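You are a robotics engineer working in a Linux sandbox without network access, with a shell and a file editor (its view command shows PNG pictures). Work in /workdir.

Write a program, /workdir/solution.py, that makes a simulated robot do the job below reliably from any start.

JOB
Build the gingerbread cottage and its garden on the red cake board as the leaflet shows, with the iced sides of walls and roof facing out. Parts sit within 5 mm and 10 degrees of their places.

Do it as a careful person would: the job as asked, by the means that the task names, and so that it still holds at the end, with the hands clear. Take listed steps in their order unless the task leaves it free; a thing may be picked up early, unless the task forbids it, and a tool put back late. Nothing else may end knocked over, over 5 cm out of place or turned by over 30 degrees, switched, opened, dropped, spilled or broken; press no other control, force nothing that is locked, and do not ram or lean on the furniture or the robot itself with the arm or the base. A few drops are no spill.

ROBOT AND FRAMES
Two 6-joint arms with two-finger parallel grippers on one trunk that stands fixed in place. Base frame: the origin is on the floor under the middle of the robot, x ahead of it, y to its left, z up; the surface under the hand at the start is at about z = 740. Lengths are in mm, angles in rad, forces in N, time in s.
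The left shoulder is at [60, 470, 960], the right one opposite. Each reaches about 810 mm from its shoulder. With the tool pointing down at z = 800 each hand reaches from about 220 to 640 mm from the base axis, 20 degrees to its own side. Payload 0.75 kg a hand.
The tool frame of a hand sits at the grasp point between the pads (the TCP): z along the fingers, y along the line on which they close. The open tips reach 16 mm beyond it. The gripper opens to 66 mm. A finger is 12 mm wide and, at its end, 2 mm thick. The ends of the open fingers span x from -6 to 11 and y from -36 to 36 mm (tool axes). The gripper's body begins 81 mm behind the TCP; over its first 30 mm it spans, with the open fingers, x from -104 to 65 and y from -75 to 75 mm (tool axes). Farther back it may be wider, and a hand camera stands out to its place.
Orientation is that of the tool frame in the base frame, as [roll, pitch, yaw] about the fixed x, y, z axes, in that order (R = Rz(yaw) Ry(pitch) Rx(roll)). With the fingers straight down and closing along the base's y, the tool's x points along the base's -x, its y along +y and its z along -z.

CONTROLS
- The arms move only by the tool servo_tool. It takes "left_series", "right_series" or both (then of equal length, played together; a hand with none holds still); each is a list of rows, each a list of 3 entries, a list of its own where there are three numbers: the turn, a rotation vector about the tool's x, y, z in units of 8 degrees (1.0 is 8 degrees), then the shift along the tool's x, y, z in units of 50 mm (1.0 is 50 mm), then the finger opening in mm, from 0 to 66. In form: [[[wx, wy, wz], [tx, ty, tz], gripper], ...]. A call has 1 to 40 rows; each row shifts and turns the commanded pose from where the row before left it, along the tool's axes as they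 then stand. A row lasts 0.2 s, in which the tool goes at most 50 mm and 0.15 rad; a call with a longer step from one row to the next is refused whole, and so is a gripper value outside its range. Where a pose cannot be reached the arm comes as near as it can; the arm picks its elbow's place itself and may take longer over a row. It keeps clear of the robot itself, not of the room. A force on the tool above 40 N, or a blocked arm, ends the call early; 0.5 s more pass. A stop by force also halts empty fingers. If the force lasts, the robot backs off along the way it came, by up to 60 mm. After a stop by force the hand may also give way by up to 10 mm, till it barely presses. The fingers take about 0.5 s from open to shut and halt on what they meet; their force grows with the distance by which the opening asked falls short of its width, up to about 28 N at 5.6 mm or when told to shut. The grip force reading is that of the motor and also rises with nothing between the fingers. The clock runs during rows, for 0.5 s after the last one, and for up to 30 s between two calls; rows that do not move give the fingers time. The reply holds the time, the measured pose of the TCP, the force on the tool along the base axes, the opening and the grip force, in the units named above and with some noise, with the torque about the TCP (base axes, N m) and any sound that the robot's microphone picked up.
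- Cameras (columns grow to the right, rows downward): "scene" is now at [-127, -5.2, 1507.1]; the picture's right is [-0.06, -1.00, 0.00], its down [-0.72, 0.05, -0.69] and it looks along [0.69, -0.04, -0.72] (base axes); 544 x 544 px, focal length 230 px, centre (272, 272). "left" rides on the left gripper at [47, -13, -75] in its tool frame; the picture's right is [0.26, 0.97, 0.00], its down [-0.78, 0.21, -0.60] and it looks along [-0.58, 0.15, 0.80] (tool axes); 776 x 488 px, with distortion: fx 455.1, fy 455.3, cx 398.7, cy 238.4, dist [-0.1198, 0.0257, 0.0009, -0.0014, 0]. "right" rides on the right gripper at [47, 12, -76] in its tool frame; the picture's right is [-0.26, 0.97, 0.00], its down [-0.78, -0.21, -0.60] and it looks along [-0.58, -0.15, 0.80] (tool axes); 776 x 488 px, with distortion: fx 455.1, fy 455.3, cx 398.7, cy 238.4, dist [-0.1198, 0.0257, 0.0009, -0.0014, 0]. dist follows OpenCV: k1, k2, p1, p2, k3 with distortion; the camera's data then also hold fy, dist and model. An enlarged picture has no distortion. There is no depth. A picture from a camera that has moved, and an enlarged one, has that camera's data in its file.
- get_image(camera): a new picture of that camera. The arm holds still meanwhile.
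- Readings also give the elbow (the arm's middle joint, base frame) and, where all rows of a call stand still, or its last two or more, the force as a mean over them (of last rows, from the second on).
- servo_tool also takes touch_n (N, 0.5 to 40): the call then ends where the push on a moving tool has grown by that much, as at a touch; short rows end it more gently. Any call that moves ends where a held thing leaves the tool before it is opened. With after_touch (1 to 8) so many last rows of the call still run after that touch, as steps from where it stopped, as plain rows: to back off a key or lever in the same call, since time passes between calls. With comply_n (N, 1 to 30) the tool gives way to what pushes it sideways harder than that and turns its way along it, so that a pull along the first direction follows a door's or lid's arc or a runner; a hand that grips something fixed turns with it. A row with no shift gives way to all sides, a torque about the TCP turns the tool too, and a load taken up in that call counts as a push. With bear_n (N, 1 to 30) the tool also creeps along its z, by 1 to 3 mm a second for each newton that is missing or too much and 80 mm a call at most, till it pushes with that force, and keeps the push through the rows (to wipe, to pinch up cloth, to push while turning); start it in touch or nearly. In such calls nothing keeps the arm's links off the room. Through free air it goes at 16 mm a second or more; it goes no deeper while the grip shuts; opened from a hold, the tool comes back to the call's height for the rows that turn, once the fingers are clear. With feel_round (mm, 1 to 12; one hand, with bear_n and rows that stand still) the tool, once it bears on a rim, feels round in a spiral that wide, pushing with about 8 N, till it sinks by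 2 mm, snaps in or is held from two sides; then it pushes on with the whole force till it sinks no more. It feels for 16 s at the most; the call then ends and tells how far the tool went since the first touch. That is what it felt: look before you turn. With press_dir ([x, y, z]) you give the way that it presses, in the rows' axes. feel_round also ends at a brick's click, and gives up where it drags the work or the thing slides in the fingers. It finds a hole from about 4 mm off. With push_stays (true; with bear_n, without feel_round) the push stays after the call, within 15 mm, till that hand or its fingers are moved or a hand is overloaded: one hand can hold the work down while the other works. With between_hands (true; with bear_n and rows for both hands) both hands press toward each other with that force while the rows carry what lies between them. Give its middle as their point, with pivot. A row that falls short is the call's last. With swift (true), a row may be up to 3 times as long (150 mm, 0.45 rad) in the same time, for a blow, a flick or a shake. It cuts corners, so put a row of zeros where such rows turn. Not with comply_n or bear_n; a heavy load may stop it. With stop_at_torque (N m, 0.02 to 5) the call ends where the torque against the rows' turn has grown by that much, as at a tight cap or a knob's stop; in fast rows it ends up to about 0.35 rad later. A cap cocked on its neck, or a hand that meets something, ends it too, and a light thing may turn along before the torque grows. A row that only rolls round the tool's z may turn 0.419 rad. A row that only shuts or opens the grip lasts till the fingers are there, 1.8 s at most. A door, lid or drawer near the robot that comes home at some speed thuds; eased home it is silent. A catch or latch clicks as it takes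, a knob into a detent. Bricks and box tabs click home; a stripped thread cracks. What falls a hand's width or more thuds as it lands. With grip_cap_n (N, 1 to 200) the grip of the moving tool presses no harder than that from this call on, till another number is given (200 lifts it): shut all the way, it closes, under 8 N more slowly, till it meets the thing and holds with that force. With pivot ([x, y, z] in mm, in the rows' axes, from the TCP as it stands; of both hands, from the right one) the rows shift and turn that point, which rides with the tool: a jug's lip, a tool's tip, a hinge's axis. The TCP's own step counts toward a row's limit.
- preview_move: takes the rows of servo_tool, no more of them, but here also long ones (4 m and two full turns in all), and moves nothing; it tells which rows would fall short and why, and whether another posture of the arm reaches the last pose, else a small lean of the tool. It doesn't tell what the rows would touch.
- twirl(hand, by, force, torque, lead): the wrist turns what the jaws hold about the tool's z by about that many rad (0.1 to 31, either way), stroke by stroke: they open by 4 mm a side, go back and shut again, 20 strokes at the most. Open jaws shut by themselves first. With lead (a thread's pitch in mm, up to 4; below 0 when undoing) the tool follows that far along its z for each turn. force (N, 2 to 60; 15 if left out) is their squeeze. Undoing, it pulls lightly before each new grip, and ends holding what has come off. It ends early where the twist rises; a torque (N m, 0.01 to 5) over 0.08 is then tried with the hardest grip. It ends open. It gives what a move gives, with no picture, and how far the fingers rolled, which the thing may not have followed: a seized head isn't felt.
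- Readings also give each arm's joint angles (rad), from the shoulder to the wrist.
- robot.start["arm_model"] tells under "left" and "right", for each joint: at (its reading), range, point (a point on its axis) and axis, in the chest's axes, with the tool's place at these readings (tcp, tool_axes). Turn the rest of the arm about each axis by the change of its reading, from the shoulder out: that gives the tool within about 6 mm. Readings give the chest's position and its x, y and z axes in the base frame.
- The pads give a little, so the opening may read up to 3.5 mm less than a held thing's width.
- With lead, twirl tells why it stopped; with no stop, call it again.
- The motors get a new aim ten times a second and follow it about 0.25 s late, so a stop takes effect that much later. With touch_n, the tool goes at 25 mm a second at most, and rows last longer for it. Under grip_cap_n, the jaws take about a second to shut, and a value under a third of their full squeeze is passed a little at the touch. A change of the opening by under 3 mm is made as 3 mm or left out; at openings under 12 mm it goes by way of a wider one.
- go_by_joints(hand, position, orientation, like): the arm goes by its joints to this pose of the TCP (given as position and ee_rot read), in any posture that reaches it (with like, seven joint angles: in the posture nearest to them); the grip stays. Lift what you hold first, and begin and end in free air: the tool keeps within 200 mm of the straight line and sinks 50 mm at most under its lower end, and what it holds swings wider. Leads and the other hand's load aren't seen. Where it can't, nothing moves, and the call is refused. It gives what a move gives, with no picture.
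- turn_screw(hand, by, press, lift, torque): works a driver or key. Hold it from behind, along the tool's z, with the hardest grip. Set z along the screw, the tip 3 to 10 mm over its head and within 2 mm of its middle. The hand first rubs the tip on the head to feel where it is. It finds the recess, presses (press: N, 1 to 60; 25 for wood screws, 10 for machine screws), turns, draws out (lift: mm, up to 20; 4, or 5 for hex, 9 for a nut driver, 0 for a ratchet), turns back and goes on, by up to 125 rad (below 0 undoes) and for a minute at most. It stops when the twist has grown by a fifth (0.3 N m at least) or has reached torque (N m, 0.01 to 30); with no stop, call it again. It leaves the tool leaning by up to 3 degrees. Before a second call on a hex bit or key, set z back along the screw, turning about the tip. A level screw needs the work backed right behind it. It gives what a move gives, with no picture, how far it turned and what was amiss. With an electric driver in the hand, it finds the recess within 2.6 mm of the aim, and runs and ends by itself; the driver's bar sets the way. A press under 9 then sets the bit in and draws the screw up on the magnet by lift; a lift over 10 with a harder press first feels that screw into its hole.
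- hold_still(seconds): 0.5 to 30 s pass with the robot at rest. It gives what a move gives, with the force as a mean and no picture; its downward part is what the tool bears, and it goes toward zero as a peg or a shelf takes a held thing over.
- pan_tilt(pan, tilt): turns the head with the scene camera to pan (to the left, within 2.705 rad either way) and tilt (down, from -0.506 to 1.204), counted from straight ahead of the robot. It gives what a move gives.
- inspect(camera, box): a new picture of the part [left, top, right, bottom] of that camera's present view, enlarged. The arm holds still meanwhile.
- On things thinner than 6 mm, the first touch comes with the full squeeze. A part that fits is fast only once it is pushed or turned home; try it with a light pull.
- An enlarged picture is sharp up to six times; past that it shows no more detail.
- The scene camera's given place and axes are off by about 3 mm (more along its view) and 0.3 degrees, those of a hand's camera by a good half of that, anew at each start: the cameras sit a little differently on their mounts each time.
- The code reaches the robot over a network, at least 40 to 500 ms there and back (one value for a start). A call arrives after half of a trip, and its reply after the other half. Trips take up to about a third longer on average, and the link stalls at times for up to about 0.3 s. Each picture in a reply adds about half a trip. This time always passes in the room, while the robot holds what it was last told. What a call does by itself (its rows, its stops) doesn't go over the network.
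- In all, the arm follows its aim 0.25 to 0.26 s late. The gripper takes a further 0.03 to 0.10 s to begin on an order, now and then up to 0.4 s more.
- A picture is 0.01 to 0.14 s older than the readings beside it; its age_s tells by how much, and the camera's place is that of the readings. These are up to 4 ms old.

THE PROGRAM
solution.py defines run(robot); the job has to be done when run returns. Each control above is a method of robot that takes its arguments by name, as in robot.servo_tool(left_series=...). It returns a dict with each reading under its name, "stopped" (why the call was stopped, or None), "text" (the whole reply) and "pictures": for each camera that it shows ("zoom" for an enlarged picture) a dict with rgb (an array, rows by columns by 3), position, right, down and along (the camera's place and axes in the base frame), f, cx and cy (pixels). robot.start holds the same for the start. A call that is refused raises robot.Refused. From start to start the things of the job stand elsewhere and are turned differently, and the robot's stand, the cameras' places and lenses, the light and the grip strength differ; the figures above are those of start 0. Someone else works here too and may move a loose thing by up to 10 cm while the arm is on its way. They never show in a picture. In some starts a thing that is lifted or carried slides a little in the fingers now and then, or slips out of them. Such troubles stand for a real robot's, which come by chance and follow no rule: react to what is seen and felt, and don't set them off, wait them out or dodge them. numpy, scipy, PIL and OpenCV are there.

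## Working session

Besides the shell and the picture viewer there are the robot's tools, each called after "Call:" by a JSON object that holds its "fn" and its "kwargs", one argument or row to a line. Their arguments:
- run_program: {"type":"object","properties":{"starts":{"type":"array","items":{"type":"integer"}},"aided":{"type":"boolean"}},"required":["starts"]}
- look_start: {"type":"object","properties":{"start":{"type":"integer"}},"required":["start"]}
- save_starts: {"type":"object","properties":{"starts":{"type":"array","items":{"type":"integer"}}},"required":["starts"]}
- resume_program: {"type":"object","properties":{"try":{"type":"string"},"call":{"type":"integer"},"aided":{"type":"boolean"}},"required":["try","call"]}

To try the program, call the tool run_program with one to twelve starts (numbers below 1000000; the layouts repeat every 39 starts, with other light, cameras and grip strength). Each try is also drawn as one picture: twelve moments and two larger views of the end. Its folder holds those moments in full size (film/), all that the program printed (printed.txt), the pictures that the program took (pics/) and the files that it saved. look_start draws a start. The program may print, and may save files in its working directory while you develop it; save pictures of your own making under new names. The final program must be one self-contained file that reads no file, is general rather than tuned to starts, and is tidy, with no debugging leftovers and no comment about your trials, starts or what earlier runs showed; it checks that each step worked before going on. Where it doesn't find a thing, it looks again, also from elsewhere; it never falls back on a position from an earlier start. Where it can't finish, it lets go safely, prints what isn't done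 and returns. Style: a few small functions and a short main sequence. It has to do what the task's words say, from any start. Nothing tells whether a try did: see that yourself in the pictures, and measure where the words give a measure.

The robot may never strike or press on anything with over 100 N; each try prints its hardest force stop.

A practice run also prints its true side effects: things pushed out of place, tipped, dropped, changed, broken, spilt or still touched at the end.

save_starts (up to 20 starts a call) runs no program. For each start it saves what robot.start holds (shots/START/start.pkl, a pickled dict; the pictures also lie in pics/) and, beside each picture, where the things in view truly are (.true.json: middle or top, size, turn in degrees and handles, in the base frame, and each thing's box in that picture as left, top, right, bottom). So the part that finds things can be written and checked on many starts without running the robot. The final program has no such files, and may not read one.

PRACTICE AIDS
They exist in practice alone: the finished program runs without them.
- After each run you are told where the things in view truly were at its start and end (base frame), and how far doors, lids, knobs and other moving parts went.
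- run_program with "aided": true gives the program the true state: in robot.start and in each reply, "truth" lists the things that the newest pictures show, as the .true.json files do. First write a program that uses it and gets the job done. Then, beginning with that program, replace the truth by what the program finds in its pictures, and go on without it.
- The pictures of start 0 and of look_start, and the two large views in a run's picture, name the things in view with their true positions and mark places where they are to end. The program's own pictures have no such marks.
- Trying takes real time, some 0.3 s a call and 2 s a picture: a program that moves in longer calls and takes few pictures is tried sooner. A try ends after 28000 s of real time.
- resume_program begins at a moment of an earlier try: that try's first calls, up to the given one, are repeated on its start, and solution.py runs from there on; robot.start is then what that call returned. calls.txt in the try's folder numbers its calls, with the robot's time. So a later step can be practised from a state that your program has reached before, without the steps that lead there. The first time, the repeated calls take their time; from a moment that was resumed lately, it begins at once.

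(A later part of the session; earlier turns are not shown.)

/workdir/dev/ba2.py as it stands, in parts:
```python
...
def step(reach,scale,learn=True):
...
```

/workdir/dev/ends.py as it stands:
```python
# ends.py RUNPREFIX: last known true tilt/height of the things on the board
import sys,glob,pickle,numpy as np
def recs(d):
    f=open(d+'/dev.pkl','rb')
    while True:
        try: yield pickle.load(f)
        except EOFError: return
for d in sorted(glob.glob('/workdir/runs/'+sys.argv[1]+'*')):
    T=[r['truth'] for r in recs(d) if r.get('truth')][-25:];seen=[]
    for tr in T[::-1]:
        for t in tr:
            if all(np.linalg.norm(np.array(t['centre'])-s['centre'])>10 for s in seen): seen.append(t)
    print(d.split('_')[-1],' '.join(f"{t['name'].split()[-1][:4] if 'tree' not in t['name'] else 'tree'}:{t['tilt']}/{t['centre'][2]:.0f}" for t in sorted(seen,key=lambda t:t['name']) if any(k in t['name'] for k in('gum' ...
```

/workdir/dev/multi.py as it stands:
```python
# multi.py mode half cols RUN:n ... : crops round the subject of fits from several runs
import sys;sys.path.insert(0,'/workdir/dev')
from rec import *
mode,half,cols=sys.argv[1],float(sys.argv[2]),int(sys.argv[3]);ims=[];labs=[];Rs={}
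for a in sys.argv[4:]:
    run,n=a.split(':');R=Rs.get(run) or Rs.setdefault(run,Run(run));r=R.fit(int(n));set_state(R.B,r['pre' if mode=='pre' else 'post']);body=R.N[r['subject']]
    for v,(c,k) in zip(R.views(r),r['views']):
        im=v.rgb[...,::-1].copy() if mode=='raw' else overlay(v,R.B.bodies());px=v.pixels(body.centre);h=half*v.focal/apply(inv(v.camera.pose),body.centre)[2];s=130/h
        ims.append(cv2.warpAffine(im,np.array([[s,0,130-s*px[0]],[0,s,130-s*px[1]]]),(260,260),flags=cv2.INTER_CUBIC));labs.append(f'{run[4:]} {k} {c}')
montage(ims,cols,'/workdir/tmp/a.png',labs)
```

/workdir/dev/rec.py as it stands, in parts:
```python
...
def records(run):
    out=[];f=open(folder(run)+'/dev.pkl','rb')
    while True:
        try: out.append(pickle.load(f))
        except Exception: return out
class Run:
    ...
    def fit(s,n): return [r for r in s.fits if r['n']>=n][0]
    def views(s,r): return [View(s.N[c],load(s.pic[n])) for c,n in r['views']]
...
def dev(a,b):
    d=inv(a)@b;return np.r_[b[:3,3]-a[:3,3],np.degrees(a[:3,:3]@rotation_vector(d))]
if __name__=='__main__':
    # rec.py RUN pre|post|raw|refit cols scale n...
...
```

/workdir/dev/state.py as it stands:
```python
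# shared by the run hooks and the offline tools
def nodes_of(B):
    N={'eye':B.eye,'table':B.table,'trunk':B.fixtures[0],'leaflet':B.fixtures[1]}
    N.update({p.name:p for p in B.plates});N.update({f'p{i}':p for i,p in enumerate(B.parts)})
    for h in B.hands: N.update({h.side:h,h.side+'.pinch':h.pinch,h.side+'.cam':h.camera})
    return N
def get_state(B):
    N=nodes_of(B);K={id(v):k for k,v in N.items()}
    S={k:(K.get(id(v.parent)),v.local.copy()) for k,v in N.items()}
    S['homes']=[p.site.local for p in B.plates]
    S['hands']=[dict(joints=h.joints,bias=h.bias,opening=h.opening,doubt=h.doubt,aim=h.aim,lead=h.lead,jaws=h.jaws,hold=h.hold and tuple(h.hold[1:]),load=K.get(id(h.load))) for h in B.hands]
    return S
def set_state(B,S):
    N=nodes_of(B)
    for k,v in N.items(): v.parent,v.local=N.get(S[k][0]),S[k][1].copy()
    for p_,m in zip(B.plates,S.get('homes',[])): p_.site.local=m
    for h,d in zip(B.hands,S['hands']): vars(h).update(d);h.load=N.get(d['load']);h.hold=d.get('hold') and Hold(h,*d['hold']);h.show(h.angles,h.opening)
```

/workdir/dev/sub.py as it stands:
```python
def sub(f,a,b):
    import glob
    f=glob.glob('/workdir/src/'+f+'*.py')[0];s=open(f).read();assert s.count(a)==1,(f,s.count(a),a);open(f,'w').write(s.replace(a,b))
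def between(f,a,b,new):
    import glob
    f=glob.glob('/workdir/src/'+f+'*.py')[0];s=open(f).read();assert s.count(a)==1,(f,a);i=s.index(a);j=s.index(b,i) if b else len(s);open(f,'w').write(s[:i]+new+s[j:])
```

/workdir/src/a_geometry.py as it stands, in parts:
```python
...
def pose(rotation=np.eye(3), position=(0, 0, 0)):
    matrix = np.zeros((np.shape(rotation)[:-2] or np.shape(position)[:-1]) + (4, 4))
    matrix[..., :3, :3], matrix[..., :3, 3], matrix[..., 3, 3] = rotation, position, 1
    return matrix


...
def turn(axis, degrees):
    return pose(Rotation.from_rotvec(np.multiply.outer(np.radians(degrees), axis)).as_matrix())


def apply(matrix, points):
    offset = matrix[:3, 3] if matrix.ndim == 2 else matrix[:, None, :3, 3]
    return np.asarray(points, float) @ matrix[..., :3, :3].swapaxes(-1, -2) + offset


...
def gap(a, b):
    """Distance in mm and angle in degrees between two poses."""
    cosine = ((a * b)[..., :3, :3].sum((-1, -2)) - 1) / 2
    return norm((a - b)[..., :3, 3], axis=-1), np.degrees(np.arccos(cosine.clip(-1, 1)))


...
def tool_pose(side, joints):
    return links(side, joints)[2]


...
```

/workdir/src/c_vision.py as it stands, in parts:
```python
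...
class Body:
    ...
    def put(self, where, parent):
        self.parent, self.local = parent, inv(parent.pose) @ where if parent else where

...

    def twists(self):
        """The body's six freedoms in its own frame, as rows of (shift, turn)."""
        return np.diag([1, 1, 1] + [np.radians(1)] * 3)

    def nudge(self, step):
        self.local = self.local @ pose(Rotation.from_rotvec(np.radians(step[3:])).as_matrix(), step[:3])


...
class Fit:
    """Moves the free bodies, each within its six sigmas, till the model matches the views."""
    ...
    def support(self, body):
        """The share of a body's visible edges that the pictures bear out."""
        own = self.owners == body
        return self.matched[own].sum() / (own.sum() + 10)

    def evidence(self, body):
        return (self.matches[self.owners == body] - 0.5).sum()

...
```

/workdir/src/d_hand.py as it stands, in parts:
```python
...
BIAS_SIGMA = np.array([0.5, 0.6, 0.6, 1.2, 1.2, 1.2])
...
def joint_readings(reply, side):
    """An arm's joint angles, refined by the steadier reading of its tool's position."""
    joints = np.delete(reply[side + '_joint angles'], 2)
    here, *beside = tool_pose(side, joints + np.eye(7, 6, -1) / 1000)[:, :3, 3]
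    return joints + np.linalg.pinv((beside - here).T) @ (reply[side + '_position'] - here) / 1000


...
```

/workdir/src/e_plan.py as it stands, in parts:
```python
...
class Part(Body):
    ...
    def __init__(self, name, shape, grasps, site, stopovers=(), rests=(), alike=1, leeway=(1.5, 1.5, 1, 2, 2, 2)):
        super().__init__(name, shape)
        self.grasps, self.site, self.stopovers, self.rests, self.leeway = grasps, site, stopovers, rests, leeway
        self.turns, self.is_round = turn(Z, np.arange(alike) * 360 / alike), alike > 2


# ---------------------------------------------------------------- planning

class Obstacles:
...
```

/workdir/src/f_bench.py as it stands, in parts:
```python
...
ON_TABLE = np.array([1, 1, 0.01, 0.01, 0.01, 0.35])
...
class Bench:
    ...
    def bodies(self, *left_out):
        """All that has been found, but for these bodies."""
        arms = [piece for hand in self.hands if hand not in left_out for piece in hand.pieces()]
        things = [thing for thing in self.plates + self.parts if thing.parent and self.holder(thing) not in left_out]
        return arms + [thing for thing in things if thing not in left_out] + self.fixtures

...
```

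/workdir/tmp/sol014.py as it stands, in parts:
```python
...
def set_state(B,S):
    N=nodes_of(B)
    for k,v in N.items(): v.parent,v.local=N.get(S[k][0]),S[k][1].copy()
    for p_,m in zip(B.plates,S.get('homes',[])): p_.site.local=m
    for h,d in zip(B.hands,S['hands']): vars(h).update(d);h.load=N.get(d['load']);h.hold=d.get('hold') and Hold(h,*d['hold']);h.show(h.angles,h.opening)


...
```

```bash
cd /workdir && cat dev/fake.py; cat dev/params.json | head -c 3000; grep -h "plate board\|drag" runs/020_start0/dev.log runs/020_start25/dev.log runs/020_start3/dev.log | cut -c1-150
```

```text
# a kinematic stand-in for the robot, to catch plain bugs: fake.py START
import sys;sys.path.insert(0,'/workdir/dev')
from lib import *
import pt
n=int(sys.argv[1]);os.makedirs('/workdir/tmp/fake',exist_ok=True);os.chdir('/workdir/tmp/fake')
from pt import *
class Fake:
    Refused=ZeroDivisionError
    def __init__(s,n):
        s.start=R(n).start;s.W=setup(n);s.t=0;rng=np.random.default_rng(n)
        s.cmd={h.side:tool_pose(h.side,h.joints) for h in s.W.hands}
        for h in s.W.hands: h.nudge(rng.normal(size=6)*[.7,.7,.7,2,2,2])
        for part in s.W.parts:
            if not part.parent: part.put(s.W.tray.pose@shift(rng.uniform(-130,-90),rng.uniform(-100,100)),s.W.tray)
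    def reply(s):
        r=dict(stopped=None,text='',t=s.t,pictures={})
        for h in s.W.hands: r[h.side+'_joint angles']=np.insert(h.joints.round(3),2,0);r[h.side+'_opening']=h.opening;r[h.side+'_position']=tool_pose(h.side,h.joints)[:3,3]
        return r
    def servo_tool(s,**k):
        for h in s.W.hands:
            for w,t,g in k.get(h.side+'_series',[]):
                assert norm(w)*8<=8.59 and norm(t)<=1,(w,t)
                s.cmd[h.side]=s.cmd[h.side]@pose(Rotation.from_rotvec(np.radians(8)*np.array(w)).as_matrix(),np.array(t)*50);s.t+=.2
                q=joints_for(h.side,s.cmd[h.side]);rr=norm((apply(s.cmd[h.side],-HAND*Z)-SHOULDER[h.side])[:2]);b=np.array([4.2,max(0.026*rr,8),5.8,2,1,5])/1000;h.joints=h.joints.clip(q-b,q+b)
                if g==0 and not h.load:
                    for part in s.W.parts+s.W.plates:
                        if part.shape.radius>150 and h.opening<30: continue
                        c=apply(inv(h.pose)@part.pose,part.shape.cloud)-PAD;c=c[(abs(c[:,0])<5)&(abs(c[:,2])<5)&(abs(c[:,1])<h.opening/2-5*(part in s.W.plates))]
                        if len(c): h.load=part;h.opening=part.grasps.widths[0] if part in s.W.plates else np.ptp(c[:,1]);part.put(part.pose,h);break
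                    else: h.opening=0
                elif g:
                    if h.load and h.load.parent is h: h.load.put(h.load.pose,s.W.table if h.load in s.W.plates else s.W.board)
                    h.load=None;h.opening=g
                h.show(h.angles,h.opening)
        s.t+=.7;return s.reply()
    def inspect(s,camera,box):
        cam={'scene':s.W.eye,'left':s.W.hands[0].camera,'right':s.W.hands[1].camera}[camera];z=cam.whole.size[0]/(box[2]-box[0]);cx,cy=(cam.whole.centre-box[:2])*z
        pic=dict(rgb=cam.whole.rgb,f=cam.whole.focal*z,cx=cx,cy=cy);keys,col,_=View(cam,pic).render(s.W.bodies(),1);pic['rgb']=cv2.GaussianBlur(col[keys&0xFFFF],(0,0),.8).astype(np.uint8)
        return dict(stopped=None,text='',pictures={'zoom':pic})
ns={};exec(compile(open('/workdir/solution.py').read(),'solution.py','exec'),ns);ns['run'](Fake(n))
{"bar_w": 5.4, "bar_b": 2.05, "eave": 55.52, "house": 45.84, "doorx": -23.52, "doory": -18.97, "tx0": 85.96, "ty": 107.96, "tx1": 15.76, "ly": 95.21, "lx": -46.33, "fy": 97.09, "fx": -102.68, "rx0": -61.58, "rx1": -103.62, "ry": 30.07, "slots_y": -18.94, "ttx": 69.62, "tcy": 49.95, "tcy2": -30.2, "tcx": -0.23, "trx": -124.6, "try": 24.93, "try0": 0.21, "fi6": 4.73, "fi7": 19.07, "fz1": -51.16, "fx1": -26.93, "fx2": 26.91, "fi4": 4.63, "fi5": 22.13, "fz2": -43.43, "fx3": -24.71, "fx4": 28.19, "fz3": -32.39, "fx5": -21.08, "fx6": 20.01, "fi2": 4.23, "fi3": 19.53, "fz4": 16.8, "fx7": -1.9, "fx8": 7.83, "fi0": 0, "fi1": 1.6, "rail_l": 73.23, "play": 1.07, "rail_h": 8.9, "bar_d": 2.51, "stop_l": 12.74, "stop_s": 131.48, "stop_h": 8.97, "bl": 248.9, "bw": 279.42, "door_h": 11.23, "lap": 5.84, "trw": 8.97, "tree_h": 11.96, "fence_h": 11.33, "c0": 9.61, "c1": 7.89, "c2": 3.45, "c_h": 16.28, "r0": 13.93, "r1": 12.88, "r2": 9.77, "r3": 10.0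, "r_h": 5.35, "hw": 6.1, "hb": 2.07, "h0": 12.33, "h1": 20.02, "h2": 12.85, "rox": 0.63, "rl": 318.8, "rw": 227.3, "h3": 12.82, "h4": 5.24, "toy0": -0.33, "tl": 297.99, "tw": 229.13, "h5": 12.54, "h6": 12.44, "tc0": 7.97, "tc1": 6.7, "tc_h": 16.32, "tr_0": 12.94, "tr_1": 9.49, "tr_h": 4.19, "wslot": 31.97, "slot_w": 3.66, "wwx": 18.87, "wwz": 34.62, "wwh": 10.97, "ice_w": 1.12, "ice_h": 0.62, "notchx": 7.85, "notchz": 86.07, "holew": 4.54, "hole0": 37.93, "hole1": 57.44, "scz": 14.12, "scd": 16.2, "scr": 7.98, "tab0": 51.39, "tab1": 35.95, "tabh": 10.1, "dw3": 43.73, "dw1": 8.51, "dw2": 39.82, "dw0": 29.81, "gslot": 33.92, "rwz": 78.72, "rwr": 11.03, "archr": 16.99, "archz": 31.29, "gwz": 34.52, "gwh": 14.06, "do0": 30.25, "do1": 8.76, "do2": 37.92, "doz": 28.17, "dor": 6.2, "chx": 15.1, "chy": 12.32, "chz": 11.06, "chtop": 33.92, "tox": 3.43, "toy": 6.0, "toz": -1.13, "tr0": 16.56, "tr1": 10.48, "tr2": 36.79, "tr3": 17.64, "tr4": 5.69, "tr5": 54.83, "tr6": 10.57, "ga0": 21.78, "ga1": 40.98, "ga3": 6.17, "ga2": 58.44, "fe0": 27.95, "fe1": 21.78, "fe2": 14.42, "fe3": 31.91, "ballz": 52.5, "ballr": 10.4, "stick": 2.5, "gd0": 8.87, "gd1": 8.82, "gd2": 8.62, "gd3": 6.74, "gd4": 3.0, "bar_r": 1.5, "roy": 3.57, "gx5": -19.67, "gx6": 18.58, "gy2": 5.31, "gy3": 22.82, "gz0": 17.15, "gx7": -1.02, "gx8": 8.82, "gy0": -0.13, "gy1": 1.73, "ra": 15.06, "rb": 27.88, "rc": -51.66, "rd": 27.54, "re": -45.2, "rf": 24.69, "rg": -40.66, "rh": 19.86, "ri": -33.97, "rj": 26.07, "rk": 6.78}[4 8s] plate board at [588.2 -83.7] off home [588.2 -83.7 752.    0.   -0.2  -0.1]
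[62 182s] plate board at [588.3 -83.7] off home [-0.   0.1  0.  -0.   0.   0. ]
[125 262s] drag board
[155 332s] plate board at [437.7 -96.4] off home [-150.6  -12.7   -0.     0.     0.     0.4]
[301 560s] drag rack
[884 1449s] plate board at [437.8 -96.3] off home [-150.4  -12.6   -0.     0.1    0.     0.4]
[1118 1793s] plate board at [437.9 -96.2] off home [-150.4  -12.4   -0.1    0.1   -0.     0.4]
[1175 1874s] plate board at [437.9 -96.2] off home [-150.4  -12.4   -0.1    0.1   -0.     0.4]
[1319 2090s] plate board at [438.2 -96.1] off home [-150.   -12.3   -0.1    0.1   -0.     0.3]
[1379 2167s] drag rack
[1406 2214s] SETBACK drag stopped in row 8 (left hand): the force on the tool passed its limit at 40 N (the readings are from after the stop); the com
[1408 2219s] drag rack
[1436 2266s] plate board at [438.2 -96. ] off home [-150.1  -12.3   -0.1    0.    -0.     0.3]
[1436 2266s] drag board
[1464 2324s] plate board at [592.1 -76.5] off home [ 3.9  7.3 -0.1  0.   0.  -0.8]
[1537 2426s] plate board at [592.  -76.6] off home [ 3.7  7.1 -0.2 -0.   0.  -0.8]
[4 8s] plate board at [ 536.3 -138.6] off home [ 536.3 -138.6  752.    -0.     0.1   -0.1]
[58 142s] plate board at [ 536.4 -138.6] off home [-0. -0. -0. -0.  0. -0.]
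[58 142s] drag board
[83 189s] plate board at [ 442.7 -138.7] off home [-93.7  -0.2  -0.   -0.    0.   -0.1]
[144 276s] plate board at [ 442.7 -138.6] off home [-93.7  -0.1   0.    0.    0.   -0. ]
[221 388s] drag rack
[593 908s] plate board at [ 442.6 -138.6] off home [-93.8  -0.1   0.    0.   -0.   -0. ]
[781 1214s] plate board at [ 442.6 -138.6] off home [-93.7  -0.1   0.   -0.    0.   -0. ]
[994 1522s] plate board at [ 442.6 -138.6] off home [-93.8  -0.1   0.   -0.    0.   -0. ]
[1009 1554s] plate board at [ 442.6 -138.6] off home [-93.8  -0.1   0.   -0.    0.   -0. ]
[1076 1632s] plate board at [ 442.6 -138.6] off home [-93.8  -0.1  -0.   -0.    0.   -0. ]
[1171 1760s] plate board at [ 442.6 -138.6] off home [-93.7  -0.1  -0.   -0.    0.   -0. ]
[1280 1925s] plate board at [ 442.7 -138.6] off home [-93.7  -0.   -0.   -0.    0.   -0. ]
[1354 2015s] plate board at [ 442.7 -138.5] off home [-93.7   0.   -0.1   0.    0.   -0. ]
[1358 2015s] drag rack
[1389 2064s] plate board at [ 442.8 -138.5] off home [-93.6   0.   -0.1  -0.    0.   -0. ]
[1389 2064s] drag board
[1414 2111s] plate board at [ 538.5 -137.7] off home [ 2.1  0.9 -0.2  0.   0.2 -0.1]
[1469 2186s] plate board at [ 538.5 -137.7] off home [ 2.1  0.9 -0.3  0.   0.3 -0.1]
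[4 8s] plate board at [482.3 -88.5] off home [482.3 -88.5 752.   -0.1  -0.    0.1]
[23 25s] plate board at [482.  -88.2] off home [-0.1 -0.  -0.  -0.   0.   0. ]
[71 180s] plate board at [482.1 -88.2] off home [ 0. -0. -0.  0.  0. -0.]
[71 180s] drag board
[96 228s] plate board at [443.9 -90.3] off home [-38.2  -2.1  -0.   -0.    0.   -0.7]
[146 300s] plate board at [443.9 -90.3] off home [-38.2  -2.1  -0.   -0.    0.   -0.7]
[232 431s] drag rack
[562 933s] plate board at [443.7 -90.3] off home [-38.4  -2.1  -0.   -0.    0.   -0.7]
[1121 1734s] plate board at [443.9 -90.3] off home [-38.1  -2.1  -0.   -0.    0.1  -0.6]
[1220 1882s] plate board at [444.  -90.3] off home [-38.1  -2.1  -0.   -0.    0.1  -0.6]
[1231 1900s] plate board at [444.  -90.3] off home [-38.1  -2.1  -0.   -0.    0.1  -0.7]
```

```bash
cd /workdir && cat > dev/press.py <<'E'
# windup during close_on, from the records
import sys;sys.path.insert(0,'/workdir/dev')
from rec import *
import re
rows=[]
for d in sorted(glob.glob('/workdir/runs/020*')):
    calls={r['n']:r for r in records(d.split('/')[-1]) if r['kind']=='call'}
    L=[(int(l[1:].split()[0]),l.split('] ',1)[1].strip()) for l in open(d+'/dev.log') if l.startswith('[')]
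    for i,(n,l) in enumerate(L):
        if l.split()[0] not in('pick_up','hand_over','drag'): continue
        seg=[]
        for m,k in L[i+1:]:
            seg.append((m,k))
            if k.startswith('shut') or k.startswith('SETBACK') or k.startswith('!!'): break
        homes=[j for j,(m,k) in enumerate(seg) if k.startswith('home')]
        if not homes: continue
        side=seg[homes[0]][1].split()[1];s=int(side=='right')
        n0=max([m for m,k in seg[:homes[0]] if k.startswith('travel '+side)],default=None)
        if n0 is None: continue
        def sag(m):
            r=calls[m];q=joint_readings(r['r'],side);return q,r['aims'][s]-q-r['ways'][s]
        q0,s0=sag(n0);P=[]
        for m in range(n0+1,seg[-1][0]):
            if m in calls and calls[m]['side']==[side[0]]:
                q,sg=sag(m)
                if calls[m]['r'][side+'_opening']>calls[n0]['r'][side+'_opening']-2: P.append(gap(tool_pose(side,q+sg-s0),tool_pose(side,q))[0])
        if P: rows.append((max(P),d.split('_')[-1],n0,l,seg[-1][1][:30],np.array(P)))
rows.sort(key=lambda r:-r[0])
print(len(rows),np.percentile([r[0] for r in rows],[10,50,75,90,95]))
for r in rows[:45]: print('%.1f'%r[0],*r[1:])
E
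python dev/press.py
```

```text
356 [ 2.7  5.1  6.2  8.2 10. ]
43.3 start34 65 pick_up lollipop !! ['stopped in row 2 (right h [ 6.4  7.2  7.   7.6  6.9  6.   6.3  6.7  6.1  8.7 15.6 22.2 29.3 36.3 43.3]
36.8 start34 146 pick_up lollipop shut right 0.0 [ 4.4  4.1  4.7  7.4 11.9 18.6 24.1 31.  36.8]
32.5 start5 1416 pick_up purple gumdrop !! ['stopped in row 3 (right h [ 3.3  2.9  3.6  3.8  3.7  4.5  5.5  5.3  4.8 10.2 32.5]
25.2 start29 1544 pick_up purple gumdrop shut right 15.2 [ 3.3  3.2  2.4  3.3  3.3  3.4  3.2  3.2  3.5  4.   8.  12.3 15.4 17.7 20.4 23.1 25.2]
23.0 start29 1603 pick_up purple gumdrop shut right 18.4 [ 2.7  4.   3.5  3.3  3.5  3.9  4.1  3.8  3.8  7.3 11.2 14.9 18.9 23. ]
19.2 start34 197 pick_up lollipop shut right 0.0 [ 7.4  6.5  6.2  5.6  6.9  9.7 14.1 19.2]
17.6 start26 1138 pick_up purple gumdrop !! ['stopped in row 2 (right h [ 1.5  0.8  0.9  1.8  2.2  3.9  5.9  7.9 10.1 12.4 17.6]
17.1 start34 223 pick_up lollipop shut right 18.4 [ 5.4  4.9  5.1  5.1  4.8  5.1  9.5 11.5 17.1]
13.0 start0 888 pick_up tree shut right 5.2 [ 7.3  3.9  4.2  4.6  8.2  7.6  8.5  9.7 11.4  6.8  7.6 13. ]
12.9 start26 1167 pick_up purple gumdrop !! ['stopped in row 2 (right h [ 3.5  3.3  4.3  6.2  8.6 11.1 12.9]
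12.4 start34 102 pick_up lollipop shut right 18.8 [ 5.7  5.8  4.6  3.5  4.5  5.7  6.   5.1  4.4  3.8  4.9  5.2  4.5  4.7  5.2  5.7  6.2  7.2  8.9 10.6 12.4]
12.0 start34 173 pick_up lollipop shut right 0.0 [ 6.7  6.7  5.6  5.   7.4 12. ]
11.5 start3 955 pick_up lollipop !! ['stopped in row 1 (right h [ 3.2  2.5  3.4  3.9  3.5  4.5  4.2  2.8  2.7  5.3  7.1  9.  11.5]
11.0 start5 892 pick_up tree shut right 5.2 [ 5.8  7.6  7.1  8.8  8.7  5.5  6.7 11.  10.1  9.2  7.1  6.4]
10.6 start5 1488 pick_up purple gumdrop shut right 15.5 [ 1.5  1.7  1.8  1.3  1.3  5.8 10.6  6.2  5.1]
10.3 start3 99 pick_up side wall shut right 3.7 [ 6.2 10.3  9.7  8.2  7.8  7.   6.4  6.8  6.   6.4]
10.2 start24 1556 drag rack shut left 18.9 [ 2.5  2.7  2.5  2.9  3.3  3.4  4.8  6.6  8.4 10.2]
10.1 start29 125 pick_up purple gumdrop shut right 15.0 [ 3.4  2.8  3.1  3.8  3.5  3.6  4.1  7.2 10.1]
10.0 start16 61 pick_up side wall shut right 4.9 [ 7.9 10.   9.8  9.6  7.9  8.   8.4  8.2  8.5  8.9  9.1  8.3  8.8]
10.0 start7 932 pick_up tree shut right 5.1 [10.   7.8  8.5  9.3]
9.6 start34 1274 pick_up tree shut right 4.8 [4.6 7.3 9.6 8.8 8.  6.1 6. ]
9.4 start7 1593 pick_up yellow gumdrop shut right 15.4 [8.2 5.6 4.9 5.3 5.4 9.4 8.4 7.6 8. ]
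9.1 start21 464 pick_up chimney !! ['stopped in row 7 (left ha [4.7 9.1]
9.0 start3 567 pick_up roof panel shut right 4.4 [8.5 6.5 6.7 9.  7.1 6.2 6.9 6.8]
8.9 start25 730 hand_over chimney shut right 23.2 [7.8 8.1 7.  5.6 7.3 8.9 8.7]
8.8 start29 102 pick_up purple gumdrop !! ['stopped in row 2 (right h [4.  4.1 4.9 6.  6.4 7.5 8.8]
8.8 start29 2082 pick_up yellow gumdrop shut right 15.4 [7.4 8.8 7.6 7.4]
8.6 start0 1000 pick_up lollipop shut right 18.8 [4.7 6.3 4.5 3.8 5.2 5.1 4.  8.6 3.8 4.  2.  1.2 0.6 1.5 0.5]
8.4 start7 856 hand_over tree shut left 4.8 [5.  4.3 5.6 5.3 4.9 6.9 8.4 7.7 7.1 6.8 7.6 6.9 6.4 7. ]
8.4 start29 612 pick_up roof panel shut right 4.6 [7.3 5.8 6.2 7.9 6.6 5.9 8.4 6.9 5.  5.4 5. ]
8.4 start24 1659 pick_up yellow gumdrop shut right 14.5 [4.4 4.6 8.4 4.9 3.8 6.6 3.8]
8.3 start5 385 hand_over window gable shut right 4.0 [5.6 8.3 7.1 6.8 6.7 6.2 6.4 6.7 6.6]
8.3 start10 1447 pick_up yellow gumdrop shut right 15.4 [8.3 7.  6.5 7.3 6.5 8.  7.4 6.7 6.2 7.4]
8.3 start0 1323 pick_up purple gumdrop shut right 15.1 [8.3 8.1 7.8 7.5]
8.3 start29 2160 pick_up yellow gumdrop shut right 15.2 [7.4 6.1 5.6 6.2 7.2 8.3 6.8 6.7 6.2]
8.2 start21 840 hand_over chimney shut right 23.8 [5.8 7.8 8.2 6.6 7.8 8.1 7.9 6.8]
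8.1 start10 1086 hand_over fence shut left 3.5 [7.3 7.6 7.2 7.8 7.5 7.3 8.1 7.8 6. ]
8.1 start7 78 pick_up lollipop shut right 19.2 [8.1 5.9 7.1 7.5 5.3 6.1 6.  6.  6. ]
8.1 start0 835 pick_up tree shut right 4.8 [6.7 2.8 3.5 3.8 8.1 3.  4.1]
8.1 start34 928 pick_up roof panel shut right 4.4 [7.6 6.1 7.5 6.6 6.2 8.1 6.3 6.8 6.6]
8.1 start29 1662 pick_up purple gumdrop shut right 15.6 [3.9 3.4 5.3 6.7 7.8 8.1]
8.1 start34 1100 pick_up tree shut right 5.2 [7.8 4.7 7.  8.1 4.8 7.4 5.7 7.  6.6]
8.0 start0 241 hand_over side wall shut right 3.9 [6.1 7.3 8.  7.2 7.9 6.3 5.8 6.3]
8.0 start34 1888 pick_up yellow gumdrop shut right 15.2 [7.6 8.  7.  8.  7.6 7.5]
8.0 start10 1306 pick_up purple gumdrop shut right 15.0 [5.6 6.7 8.  7.9 5.7 5.6]
```

```bash
cd /workdir && cat > dev/rel.py <<'E'
# rel.py RUNPREFIX name : the fits just before and after each release of a part
import sys,glob
for d in sorted(glob.glob('/workdir/runs/'+sys.argv[1]+'*')):
    L=[(int(l[1:].split()[0]),l.split('] ',1)[1].strip()) for l in open(d+'/dev.log') if l.startswith('[')]
    for i,(n,l) in enumerate(L):
        if l.startswith('ease_in') and sys.argv[2] in l:
            stop='STOPOVER' in [k for m,k in L[:i] if k.startswith('plan')][-1]
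            seg=[]
            for m,k in L[i+1:]:
                if k.startswith(('ease_in','=====','SETBACK','plan')): break
                seg.append((m,k))
            g=[j for j,(m,k) in enumerate(seg) if k.startswith('let_go')]
            if not g: print(d[14:],n,'no release');continue
            pre=[(m,k) for m,k in seg[:g[0]] if k.startswith('fit')];post=[(m,k) for m,k in seg[g[0]:] if k.startswith('fit')]
            res=[k for m,k in L[i+1:] if k.startswith(('=====','plan'))][:1]
            print(d[14:],l.split()[1],'STOP'*stop,'first',pre[0][0],'pre',pre[-1][0],pre[-1][1].split('sup ')[1][:4],'post',post[0][0],post[0][1].split('sup ')[1][:4],' '.join(res[0].split()[-6:]) if res and res[0][0]=='=' else '')
E
python dev/rel.py 020 gumdrop; python dev/ends.py 020
```

```text
020_start0 1204 no release
020_start0 purple  first 1268 pre 1309 0.59 post 1314 0.90 0.2 0.6 0.5 -2.6 1.5 -7.4]
020_start0 purple  first 1342 pre 1370 0.53 post 1375 0.94 0.5 -0.3 0.4 2.6 3.9 4.9]
020_start0 yellow  first 1490 pre 1527 0.66 post 1532 0.95 [-0.6 0.2 0.6 -0.8 -1.7 -9.8]
020_start0 yellow  first 1564 pre 1579 0.77 post 1584 0.93 [-0.2 -0.1 0.6 1.3 0. 5.5]
020_start10 purple  first 1240 pre 1292 0.45 post 1297 0.94 1.1 -0.7 2.5 1.6 1.8 9.2]
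020_start10 purple  first 1328 pre 1353 0.48 post 1358 0.94 1.2 -0.5 2.2 1.1 -0.7 -0.1]
020_start10 1467 no release
020_start10 yellow STOP first 1501 pre 1535 0.72 post 1540 0.97 
020_start10 yellow  first 1566 pre 1588 0.67 post 1593 0.95 0.4 0.3 0.4 -3.8 -1.9 9.1]
020_start10 yellow  first 1625 pre 1646 0.63 post 1651 0.97 [-0.1 -0.7 0.2 1.1 -0.9 3.8]
020_start16 purple  first 1256 pre 1297 0.62 post 1302 0.90 
020_start16 purple  first 1341 pre 1384 0.46 post 1389 0.84 [-0.8 -1. 3.8 2.1 -6. -0.5]
020_start16 purple  first 1424 pre 1469 0.52 post 1474 0.86 0.1 -1. 2.8 0.1 0.7 -3.2]
020_start16 yellow  first 1507 pre 1525 0.65 post 1530 0.92 [-0.2 -0.2 0.6 -2.7 -0.6 1.5]
020_start16 yellow  first 1553 pre 1584 0.90 post 1589 0.92 0.1 0.6 0.4 -1.6 0.7 -5.3]
020_start24 1422 no release
020_start24 1447 no release
020_start24 purple  first 1462 pre 1483 0.66 post 1488 0.93 [-0.3 0.4 0.6 -4.2 -2. 1.9]
020_start24 purple  first 1520 pre 1541 0.61 post 1546 0.87 [-0.4 0.8 0.7 -2.2 -1.3 2.2]
020_start24 yellow  first 1633 pre 1645 0.84 post 1650 0.95 [-0.2 -0.5 0.5 1.7 -0.9 2.2]
020_start24 yellow  first 1684 pre 1708 0.71 post 1713 0.95 [-0.5 -0.3 0.3 4.9 -2.9 -7.6]
020_start25 purple STOP first 1204 pre 1220 0.47 post 1224 0.68 
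020_start25 purple  first 1247 pre 1271 0.52 post 1276 0.94 1.5 -0.7 2.4 2.9 0.1 -6.8]
020_start25 purple  first 1308 pre 1345 0.70 post 1350 0.91 0.6 0.4 0. -5.9 -0.4 9.2]
020_start25 yellow  first 1442 pre 1459 0.71 post 1464 0.95 0.3 0.5 0.2 -2.5 -1.6 7.4]
020_start25 yellow  first 1493 pre 1507 0.67 post 1512 0.96 [-0.7 -0.4 0.1 1.5 0.4 -3.4]
020_start26 purple STOP first 1112 pre 1130 0.52 post 1135 0.77 
020_start26 purple  first 1208 pre 1256 0.59 post 1261 0.87 0.4 -0.6 3.6 2.5 1.6 -0.7]
020_start26 purple  first 1292 pre 1317 0.55 post 1322 0.96 [-0.1 -0.7 0.5 3.7 0.4 -1.4]
020_start26 yellow  first 1413 pre 1436 0.65 post 1441 0.95 [-0.6 0.4 0.7 -3.6 -3.9 -7.6]
020_start26 yellow  first 1472 pre 1484 0.66 post 1489 0.96 0.9 0.2 0.6 -0.4 0.8 2.2]
020_start29 purple STOP first 81 pre 94 0.66 post 99 0.80 
020_start29 purple  first 156 pre 180 0.67 post 185 0.78 -74.3 -336. -0.3 5.2 7.2 7.9]
020_start29 1429 no release
020_start29 purple STOP first 1519 pre 1534 0.46 post 1539 0.63 
020_start29 purple STOP first 1582 pre 1595 0.39 post 1600 0.51 
020_start29 purple STOP first 1638 pre 1653 0.49 post 1658 0.47 
020_start29 1678 no release
020_start29 1687 no release
020_start29 purple  first 1707 pre 1722 0.42 post 1727 0.55 
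020_start29 1747 no release
start0 chim:0/875 fenc:0/770 fenc:0/770 gumd:0/762 gumd:0/762 loll:4/783 loll:4/783 door:0/773 tree:0/788 tree:0/788 tree:0/788
start10 chim:0/875 fenc:0/770 fenc:0/770 gumd:0/762 loll:0/783 loll:4/783 door:0/773 tree:10/788 tree:9/788 tree:10/788
start16 chim:0/876 fenc:0/770 fenc:0/770 gumd:30/764 loll:0/783 loll:0/783 door:0/773 tree:0/788 tree:0/788 tree:0/788
start21 chim:2/875 chim:12/892 chim:8/907 chim:100/845 chim:177/814 chim:178/769 fenc:0/770 fenc:0/770 gumd:92/749 loll:81/759 loll:81/759 door:0/773 tree:0/788 tree:0/788 tree:0/788
start24 chim:0/875 fenc:0/770 fenc:0/770 gumd:0/762 loll:0/783 loll:0/783 door:0/773 tree:0/788 tree:0/788 tree:0/788
start25 chim:0/876 fenc:0/770 fenc:0/770 gumd:26/764 loll:0/783 loll:3/783 door:0/773 tree:9/788 tree:0/788 tree:11/788
start26 chim:0/875 fenc:0/770 fenc:0/770 gumd:25/764 loll:4/783 loll:4/783 door:0/773 tree:0/788 tree:13/788 tree:12/788
start29 chim:0/875 fenc:0/770 fenc:0/770 gumd:0/762 loll:5/783 loll:3/783 door:0/773 tree:0/788 tree:0/788 tree:0/788
start3 chim:0/875 fenc:0/770 fenc:0/770 gumd:0/762 loll:81/759 loll:0/783 door:0/773 tree:0/788 tree:0/788 tree:0/788
start34 chim:0/875 fenc:0/770 fenc:0/770 gumd:0/762 gumd:0/762 loll:4/783 loll:0/783 tree:0/788 tree:11/788 tree:0/788
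start5 chim:0/875 fenc:0/770 fenc:0/770 gumd:77/763 gumd:0/762 gumd:0/762 gumd:0/762 gumd:3/772 gumd:4/793 gumd:0/805 loll:3/783 loll:0/783 door:0/773 tree:0/788 tree:0/788 tree:0/788
start7 chim:0/875 fenc:0/770 fenc:0/770 gumd:0/762 loll:0/783 loll:0/783 door:0/773 tree:0/788 tree:0/788 tree:0/788Traceback (most recent call last):
  File "/workdir/dev/rel.py", line 16, in <module>
    print(d[14:],l.split()[1],'STOP'*stop,'first',pre[0][0],'pre',pre[-1][0],pre[-1][1].split('sup ')[1][:4],'post',post[0][0],post[0][1].split('sup ')[1][:4],' '.join(res[0].split()[-6:]) if res and res[0][0]=='=' else '')
                                                                                                                    ~~~~^^^
IndexError: list index out of range
```

```bash
cd /workdir && python dev/multi.py raw 22 6 020_start10:1297 020_start10:1358 020_start16:1389 020_start16:1474 020_start25:1276 020_start26:1261 020_start26:1322 020_start0:1314
```

```text
(no output)
```

View /workdir/tmp/a.png

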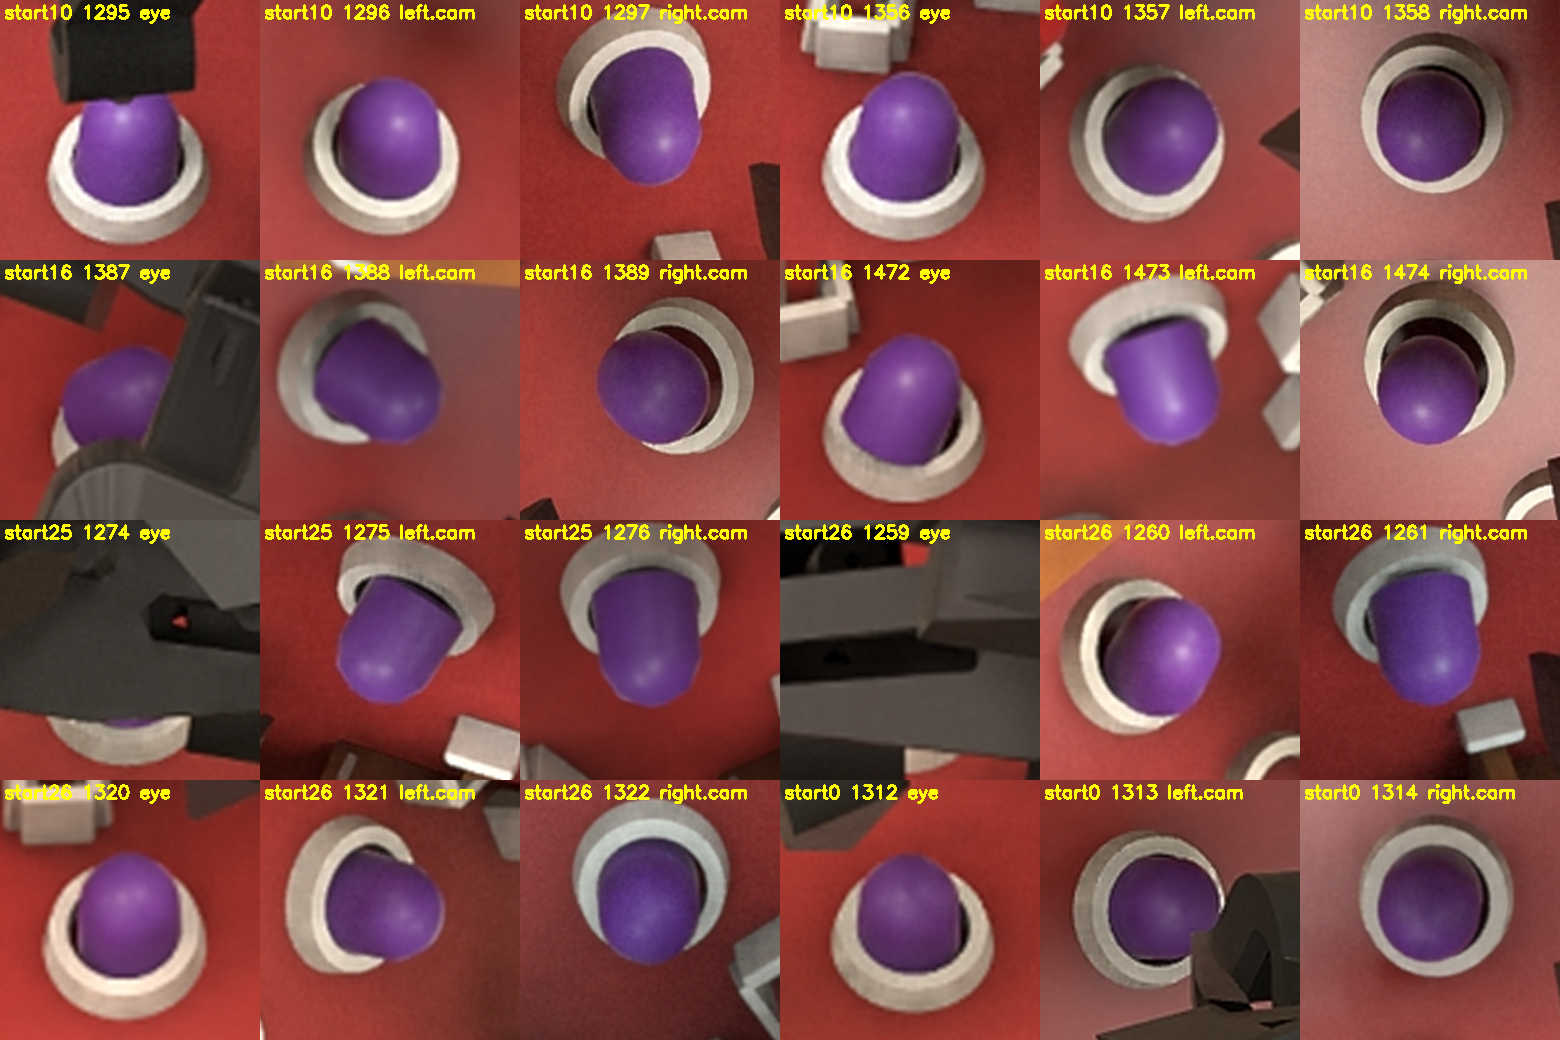

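```bash
cd /workdir && cp -r src tmp/src020 && cat > tmp/ed.py <<'E'
import sys;sys.path.insert(0,'/workdir/dev')
from sub import *
sub('c','''    def twists(self):
        """The body's six freedoms in its own frame, as rows of (shift, turn)."""
        return np.diag([1, 1, 1] + [np.radians(1)] * 3)

    def nudge(self, step):
        self.local = self.local @ pose(Rotation.from_rotvec(np.radians(step[3:])).as_matrix(), step[:3])
''','''    def hinges(self):
        """The frame in which the body is shifted and turned to suit the pictures, within its own."""
        return np.eye(4)

    def twists(self):
        """The body's six freedoms in its own frame, as rows of (shift, turn)."""
        *axes, pivot = self.hinges()[:3].T
        return np.block([[np.array(axes), np.zeros((3, 3))], [np.radians(np.cross(pivot, axes)), np.radians(axes)]])

    def nudge(self, step):
        hinges = self.hinges()
        self.local = self.local @ hinges @ pose(Rotation.from_rotvec(np.radians(step[3:])).as_matrix(), step[:3]) @ inv(hinges)
''')
sub('e','''        self.turns, self.is_round = turn(Z, np.arange(alike) * 360 / alike), alike > 2
''','''        self.turns, self.is_round = turn(Z, np.arange(alike) * 360 / alike), alike > 2

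    def hinges(self):
        return pose(self.pose[:3, :3].T, self.shape.middle)
''')
E
python tmp/ed.py && cat > dev/g1.py <<'E'
# refit the views just after each release of a gumdrop with wide priors
import sys;sys.path.insert(0,'/workdir/dev')
from rec import *
def releases(prefix,name='gumdrop'):
  for d in sorted(glob.glob('/workdir/runs/'+prefix+'*')):
    L=[(int(l[1:].split()[0]),l.split('] ',1)[1].strip()) for l in open(d+'/dev.log') if l.startswith('[')]
    for i,(n,l) in enumerate(L):
        if l.startswith('ease_in') and name in l:
            stop='STOPOVER' in [k for m,k in L[:i] if k.startswith('plan')][-1];seg=[]
            for m,k in L[i+1:]:
                if k.startswith(('ease_in','=====','SETBACK','plan')): break
                seg.append((m,k))
            g=[j for j,(m,k) in enumerate(seg) if k.startswith('let_go')]
            if not g: continue
            pre=[m for m,k in seg[:g[0]] if k.startswith('fit')];post=[m for m,k in seg[g[0]:] if k.startswith('fit')]
            if post and not stop: yield d.split('/')[-1],l.split()[1],pre,post[0]
def tilt(b): return np.degrees(np.arccos(b.pose[2,2].clip(-1,1)))
if __name__=='__main__':
  R=None
  for run,col,pre,n in releases(sys.argv[1]):
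    if not R or not R.dir.endswith(run): R=Run(run)
    r=R.fit(n);B=R.B;part=R.N[r['subject']];out=[]
    for sig,seat in (((1.5,1.5,2,10,10,10),0),((1.5,1.5,2,10,10,10),1)):
        set_state(B,r['post']);V=R.views(r)
        if seat: part.put(part.site.pose,B.board)
        for _ in range(2): f=Fit(V,B.bodies(),{part:sig},{h:0.3*BIAS_SIGMA for h in B.hands}|{B.board:.5*ON_TABLE},rough=())
        out.append('tilt %4.1f c %s ev %5.1f sup %.2f'%(tilt(part),part.centre-apply(part.site.pose,part.shape.middle),f.evidence(part),f.support(part)))
    tr=min(r['truth'],key=lambda t:norm(np.array(t['centre'])-part.centre))
    print(run,col,n,' | '.join(out),'true',tr['tilt'] if norm(np.array(tr['centre'])-part.centre)<12 else '')
E
timeout 570 python dev/g1.py 020
```

```text
020_start0 purple 1314 tilt  8.8 c [-0.   0.6  0.7] ev 103.9 sup 0.87 | tilt 12.7 c [0.  0.5 0.7] ev 102.6 sup 0.89 true 
020_start0 purple 1375 tilt 10.4 c [ 0.4 -0.3  0.3] ev  97.5 sup 0.93 | tilt 15.5 c [ 0.4 -0.5  0.1] ev  95.9 sup 0.95 true 0
020_start0 yellow 1532 tilt 12.3 c [-0.4  0.3  0.7] ev 103.4 sup 0.96 | tilt 12.9 c [-0.4  0.3  0.6] ev 101.4 sup 0.96 true 
020_start0 yellow 1584 tilt  4.4 c [-0.1 -0.   0.5] ev 110.1 sup 0.96 | tilt  3.8 c [-0.1 -0.   0.5] ev 108.1 sup 0.95 true 
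020_start10 purple 1297 tilt  8.8 c [ 0.8 -0.8  2.6] ev 101.9 sup 0.96 | tilt 13.5 c [ 1.3 -0.9  2.6] ev 101.3 sup 0.96 true 14
020_start10 purple 1358 tilt  6.1 c [ 0.9 -0.6  2.4] ev  98.7 sup 0.93 | tilt 12.1 c [ 1.1 -0.8  2.3] ev 110.1 sup 0.92 true 
020_start10 yellow 1593 tilt 14.0 c [0.  0.4 0.6] ev  81.3 sup 0.95 | tilt 14.4 c [0.1 0.4 0.6] ev  84.9 sup 0.95 true 
020_start10 yellow 1651 tilt  6.8 c [ 0.  -0.8  0.2] ev 107.4 sup 0.96 | tilt  9.7 c [ 0.1 -0.7  0.2] ev  99.8 sup 0.95 true 
020_start16 purple 1302 tilt 14.6 c [-0.4  0.4  0.4] ev  95.0 sup 0.91 | tilt 13.8 c [-0.4  0.3  0.4] ev  99.3 sup 0.92 true 
020_start16 purple 1389 tilt  9.8 c [ 0.3 -0.2  4.3] ev  62.9 sup 0.82 | tilt  3.4 c [ 0.3 -0.4  4.3] ev  56.8 sup 0.85 true 
020_start16 purple 1474 tilt  3.3 c [ 0.1 -0.8  2.8] ev  86.7 sup 0.87 | tilt 14.6 c [ 0.1 -0.8  2.9] ev  92.6 sup 0.84 true 30
020_start16 yellow 1530 tilt  7.5 c [ 0.1 -0.2  0.5] ev  92.2 sup 0.93 | tilt  7.9 c [ 0.1 -0.2  0.4] ev  88.0 sup 0.91 true 
020_start16 yellow 1589 tilt 13.0 c [0.1 0.3 0.7] ev 107.1 sup 0.93 | tilt 14.4 c [-0.   0.4  0.6] ev 110.5 sup 0.92 true 
020_start24 purple 1488 tilt 13.0 c [-0.8  0.5  0.5] ev 118.1 sup 0.93 | tilt 14.4 c [-0.6  0.5  0.5] ev 112.7 sup 0.93 true 0
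020_start24 purple 1546 tilt 10.6 c [0.3 0.4 1.3] ev  73.5 sup 0.91 | tilt 10.4 c [0.3 0.1 1.1] ev  75.2 sup 0.94 true 
020_start24 yellow 1650 tilt  4.7 c [-0.1 -0.6  0.3] ev 118.9 sup 0.94 | tilt 11.2 c [-0.  -0.5  0.3] ev 114.1 sup 0.96 true 
020_start24 yellow 1713 tilt 15.6 c [-0.1 -0.6  0.4] ev 128.1 sup 0.96 | tilt 15.9 c [-0.1 -0.6  0.4] ev 127.0 sup 0.96 true 
020_start25 purple 1276 tilt 14.2 c [ 0.8 -0.6  2.5] ev  81.4 sup 0.95 | tilt 18.5 c [ 1.2 -0.7  2.5] ev  89.4 sup 0.95 true 27
020_start25 purple 1350 tilt 15.2 c [1.  0.1 0.1] ev  68.2 sup 0.93 | tilt 15.3 c [1.1 0.1 0.1] ev  70.4 sup 0.93 true 
020_start25 yellow 1464 tilt 11.9 c [0.2 0.4 0.4] ev 104.0 sup 0.94 | tilt 12.3 c [0.2 0.3 0.3] ev 105.2 sup 0.95 true 
020_start25 yellow 1512 tilt  7.1 c [-0.5 -0.2  0. ] ev 116.4 sup 0.95 | tilt  9.5 c [-0.5 -0.3  0. ] ev 117.0 sup 0.96 true 
020_start26 purple 1261 tilt 12.0 c [-0.  -0.5  3.5] ev  68.9 sup 0.87 | tilt 15.1 c [ 0.1 -0.6  3.6] ev  69.5 sup 0.86 true 27
020_start26 purple 1322 tilt  7.4 c [-0.3 -0.8  0.7] ev 115.1 sup 0.94 | tilt 13.7 c [-0.3 -0.7  0.6] ev 126.6 sup 0.96 true 
020_start26 yellow 1441 tilt 13.4 c [-0.5  0.2  0.7] ev 112.9 sup 0.95 | tilt 14.1 c [-0.5  0.2  0.6] ev 112.6 sup 0.94 true 
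020_start26 yellow 1489 tilt  2.8 c [ 0.9 -0.   0.6] ev 106.6 sup 0.96 | tilt  8.1 c [ 0.9 -0.1  0.4] ev 116.2 sup 0.97 true 
020_start29 purple 185 tilt 21.7 c [ -74.1 -336.4   -1.2] ev  84.6 sup 0.79 | tilt  0.3 c [-0.  0.  0.] ev   0.0 sup 0.00 true 
020_start29 purple 1727 tilt 18.1 c [0.8 0.6 5.4] ev  32.6 sup 0.67 | tilt 26.0 c [1.8 0.3 3.2] ev  36.7 sup 0.70 true 
020_start29 purple 2019 tilt 12.7 c [-0.2  0.4 -0.2] ev 127.3 sup 0.96 | tilt 14.4 c [-0.1  0.4 -0.4] ev 133.0 sup 0.97 true 0
020_start29 yellow 2151 tilt  5.9 c [-0.2  0.6  0.4] ev  75.1 sup 0.94 | tilt  5.9 c [-0.2  0.6  0.3] ev  78.4 sup 0.95 true 
020_start29 yellow 2204 tilt 15.0 c [-0.2  0.6  0.1] ev  94.4 sup 0.94 | tilt 16.1 c [-0.2  0.6  0.1] ev  97.9 sup 0.94 true 
020_start3 purple 1284 tilt 13.7 c [ 0.1 -0.   0.1] ev  91.7 sup 0.91 | tilt 13.1 c [ 0.1 -0.   0. ] ev  93.1 sup 0.92 true 0
020_start34 purple 387 tilt 10.8 c [ -80.  -400.1   -0.3] ev  46.8 sup 0.89 | tilt  0.1 c [ 0. -0.  0.] ev   0.0 sup 0.00 true 
020_start34 purple 1640 tilt 13.6 c [0.2 0.3 0.8] ev  99.7 sup 0.90 | tilt 14.4 c [0.2 0.5 0.7] ev 102.3 sup 0.89 true 0
020_start34 purple 1718 tilt 14.6 c [0.7 0.3 1.1] ev  69.1 sup 0.94 | tilt 14.9 c [0.8 0.3 1.1] ev  68.6 sup 0.91 true 
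020_start34 yellow 1879 tilt  9.6 c [0.3 1.  0.5] ev 105.5 sup 0.96 | tilt  8.8 c [0.4 1.1 0.4] ev  94.8 sup 0.95 true 
020_start34 yellow 1931 tilt 11.0 c [-0.4 -0.2  1.3] ev 101.9 sup 0.94 | tilt 14.0 c [-0.5 -0.3  1.3] ev 113.6 sup 0.96 true 
020_start5 purple 1287 tilt  8.2 c [ 0.7 -0.2  0.5] ev  81.4 sup 0.88 | tilt 11.2 c [ 0.7 -0.4  0.5] ev  85.8 sup 0.88 true 0
020_start5 purple 1725 tilt 12.0 c [ 2.1 -0.3  0.3] ev  42.7 sup 0.73 | tilt 25.4 c [ 1.9 -0.7  0.4] ev  64.4 sup 0.80 true 76
020_start5 yellow 1866 tilt  4.0 c [-0.  -0.3  0.7] ev 102.7 sup 0.96 | tilt  2.7 c [-0.  -0.3  0.7] ev 104.7 sup 0.96 true 
020_start5 yellow 1945 tilt 10.1 c [0.3 0.1 1. ] ev 123.1 sup 0.95 | tilt 10.0 c [0.4 0.1 1. ] ev 119.7 sup 0.95 true 0
020_start7 purple 1379 tilt 16.7 c [0.2 0.7 0.4] ev 119.0 sup 0.96 | tilt 17.3 c [0.3 0.8 0.3] ev 117.8 sup 0.95 true 0
020_start7 purple 1457 tilt  5.5 c [-1.2  0.2  1. ] ev  77.1 sup 0.94 | tilt 11.8 c [-0.9  0.3  0.9] ev  71.0 sup 0.95 true 
020_start7 yellow 1584 tilt 14.0 c [-0.3  0.5  0.7] ev 109.4 sup 0.94 | tilt 14.2 c [-0.4  0.4  0.7] ev 108.7 sup 0.93 true 
020_start7 yellow 1637 tilt  4.2 c [0.7 0.3 0.7] ev 107.3 sup 0.95 | tilt  4.7 c [0.9 0.3 0.7] ev 111.3 sup 0.96 true 
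```

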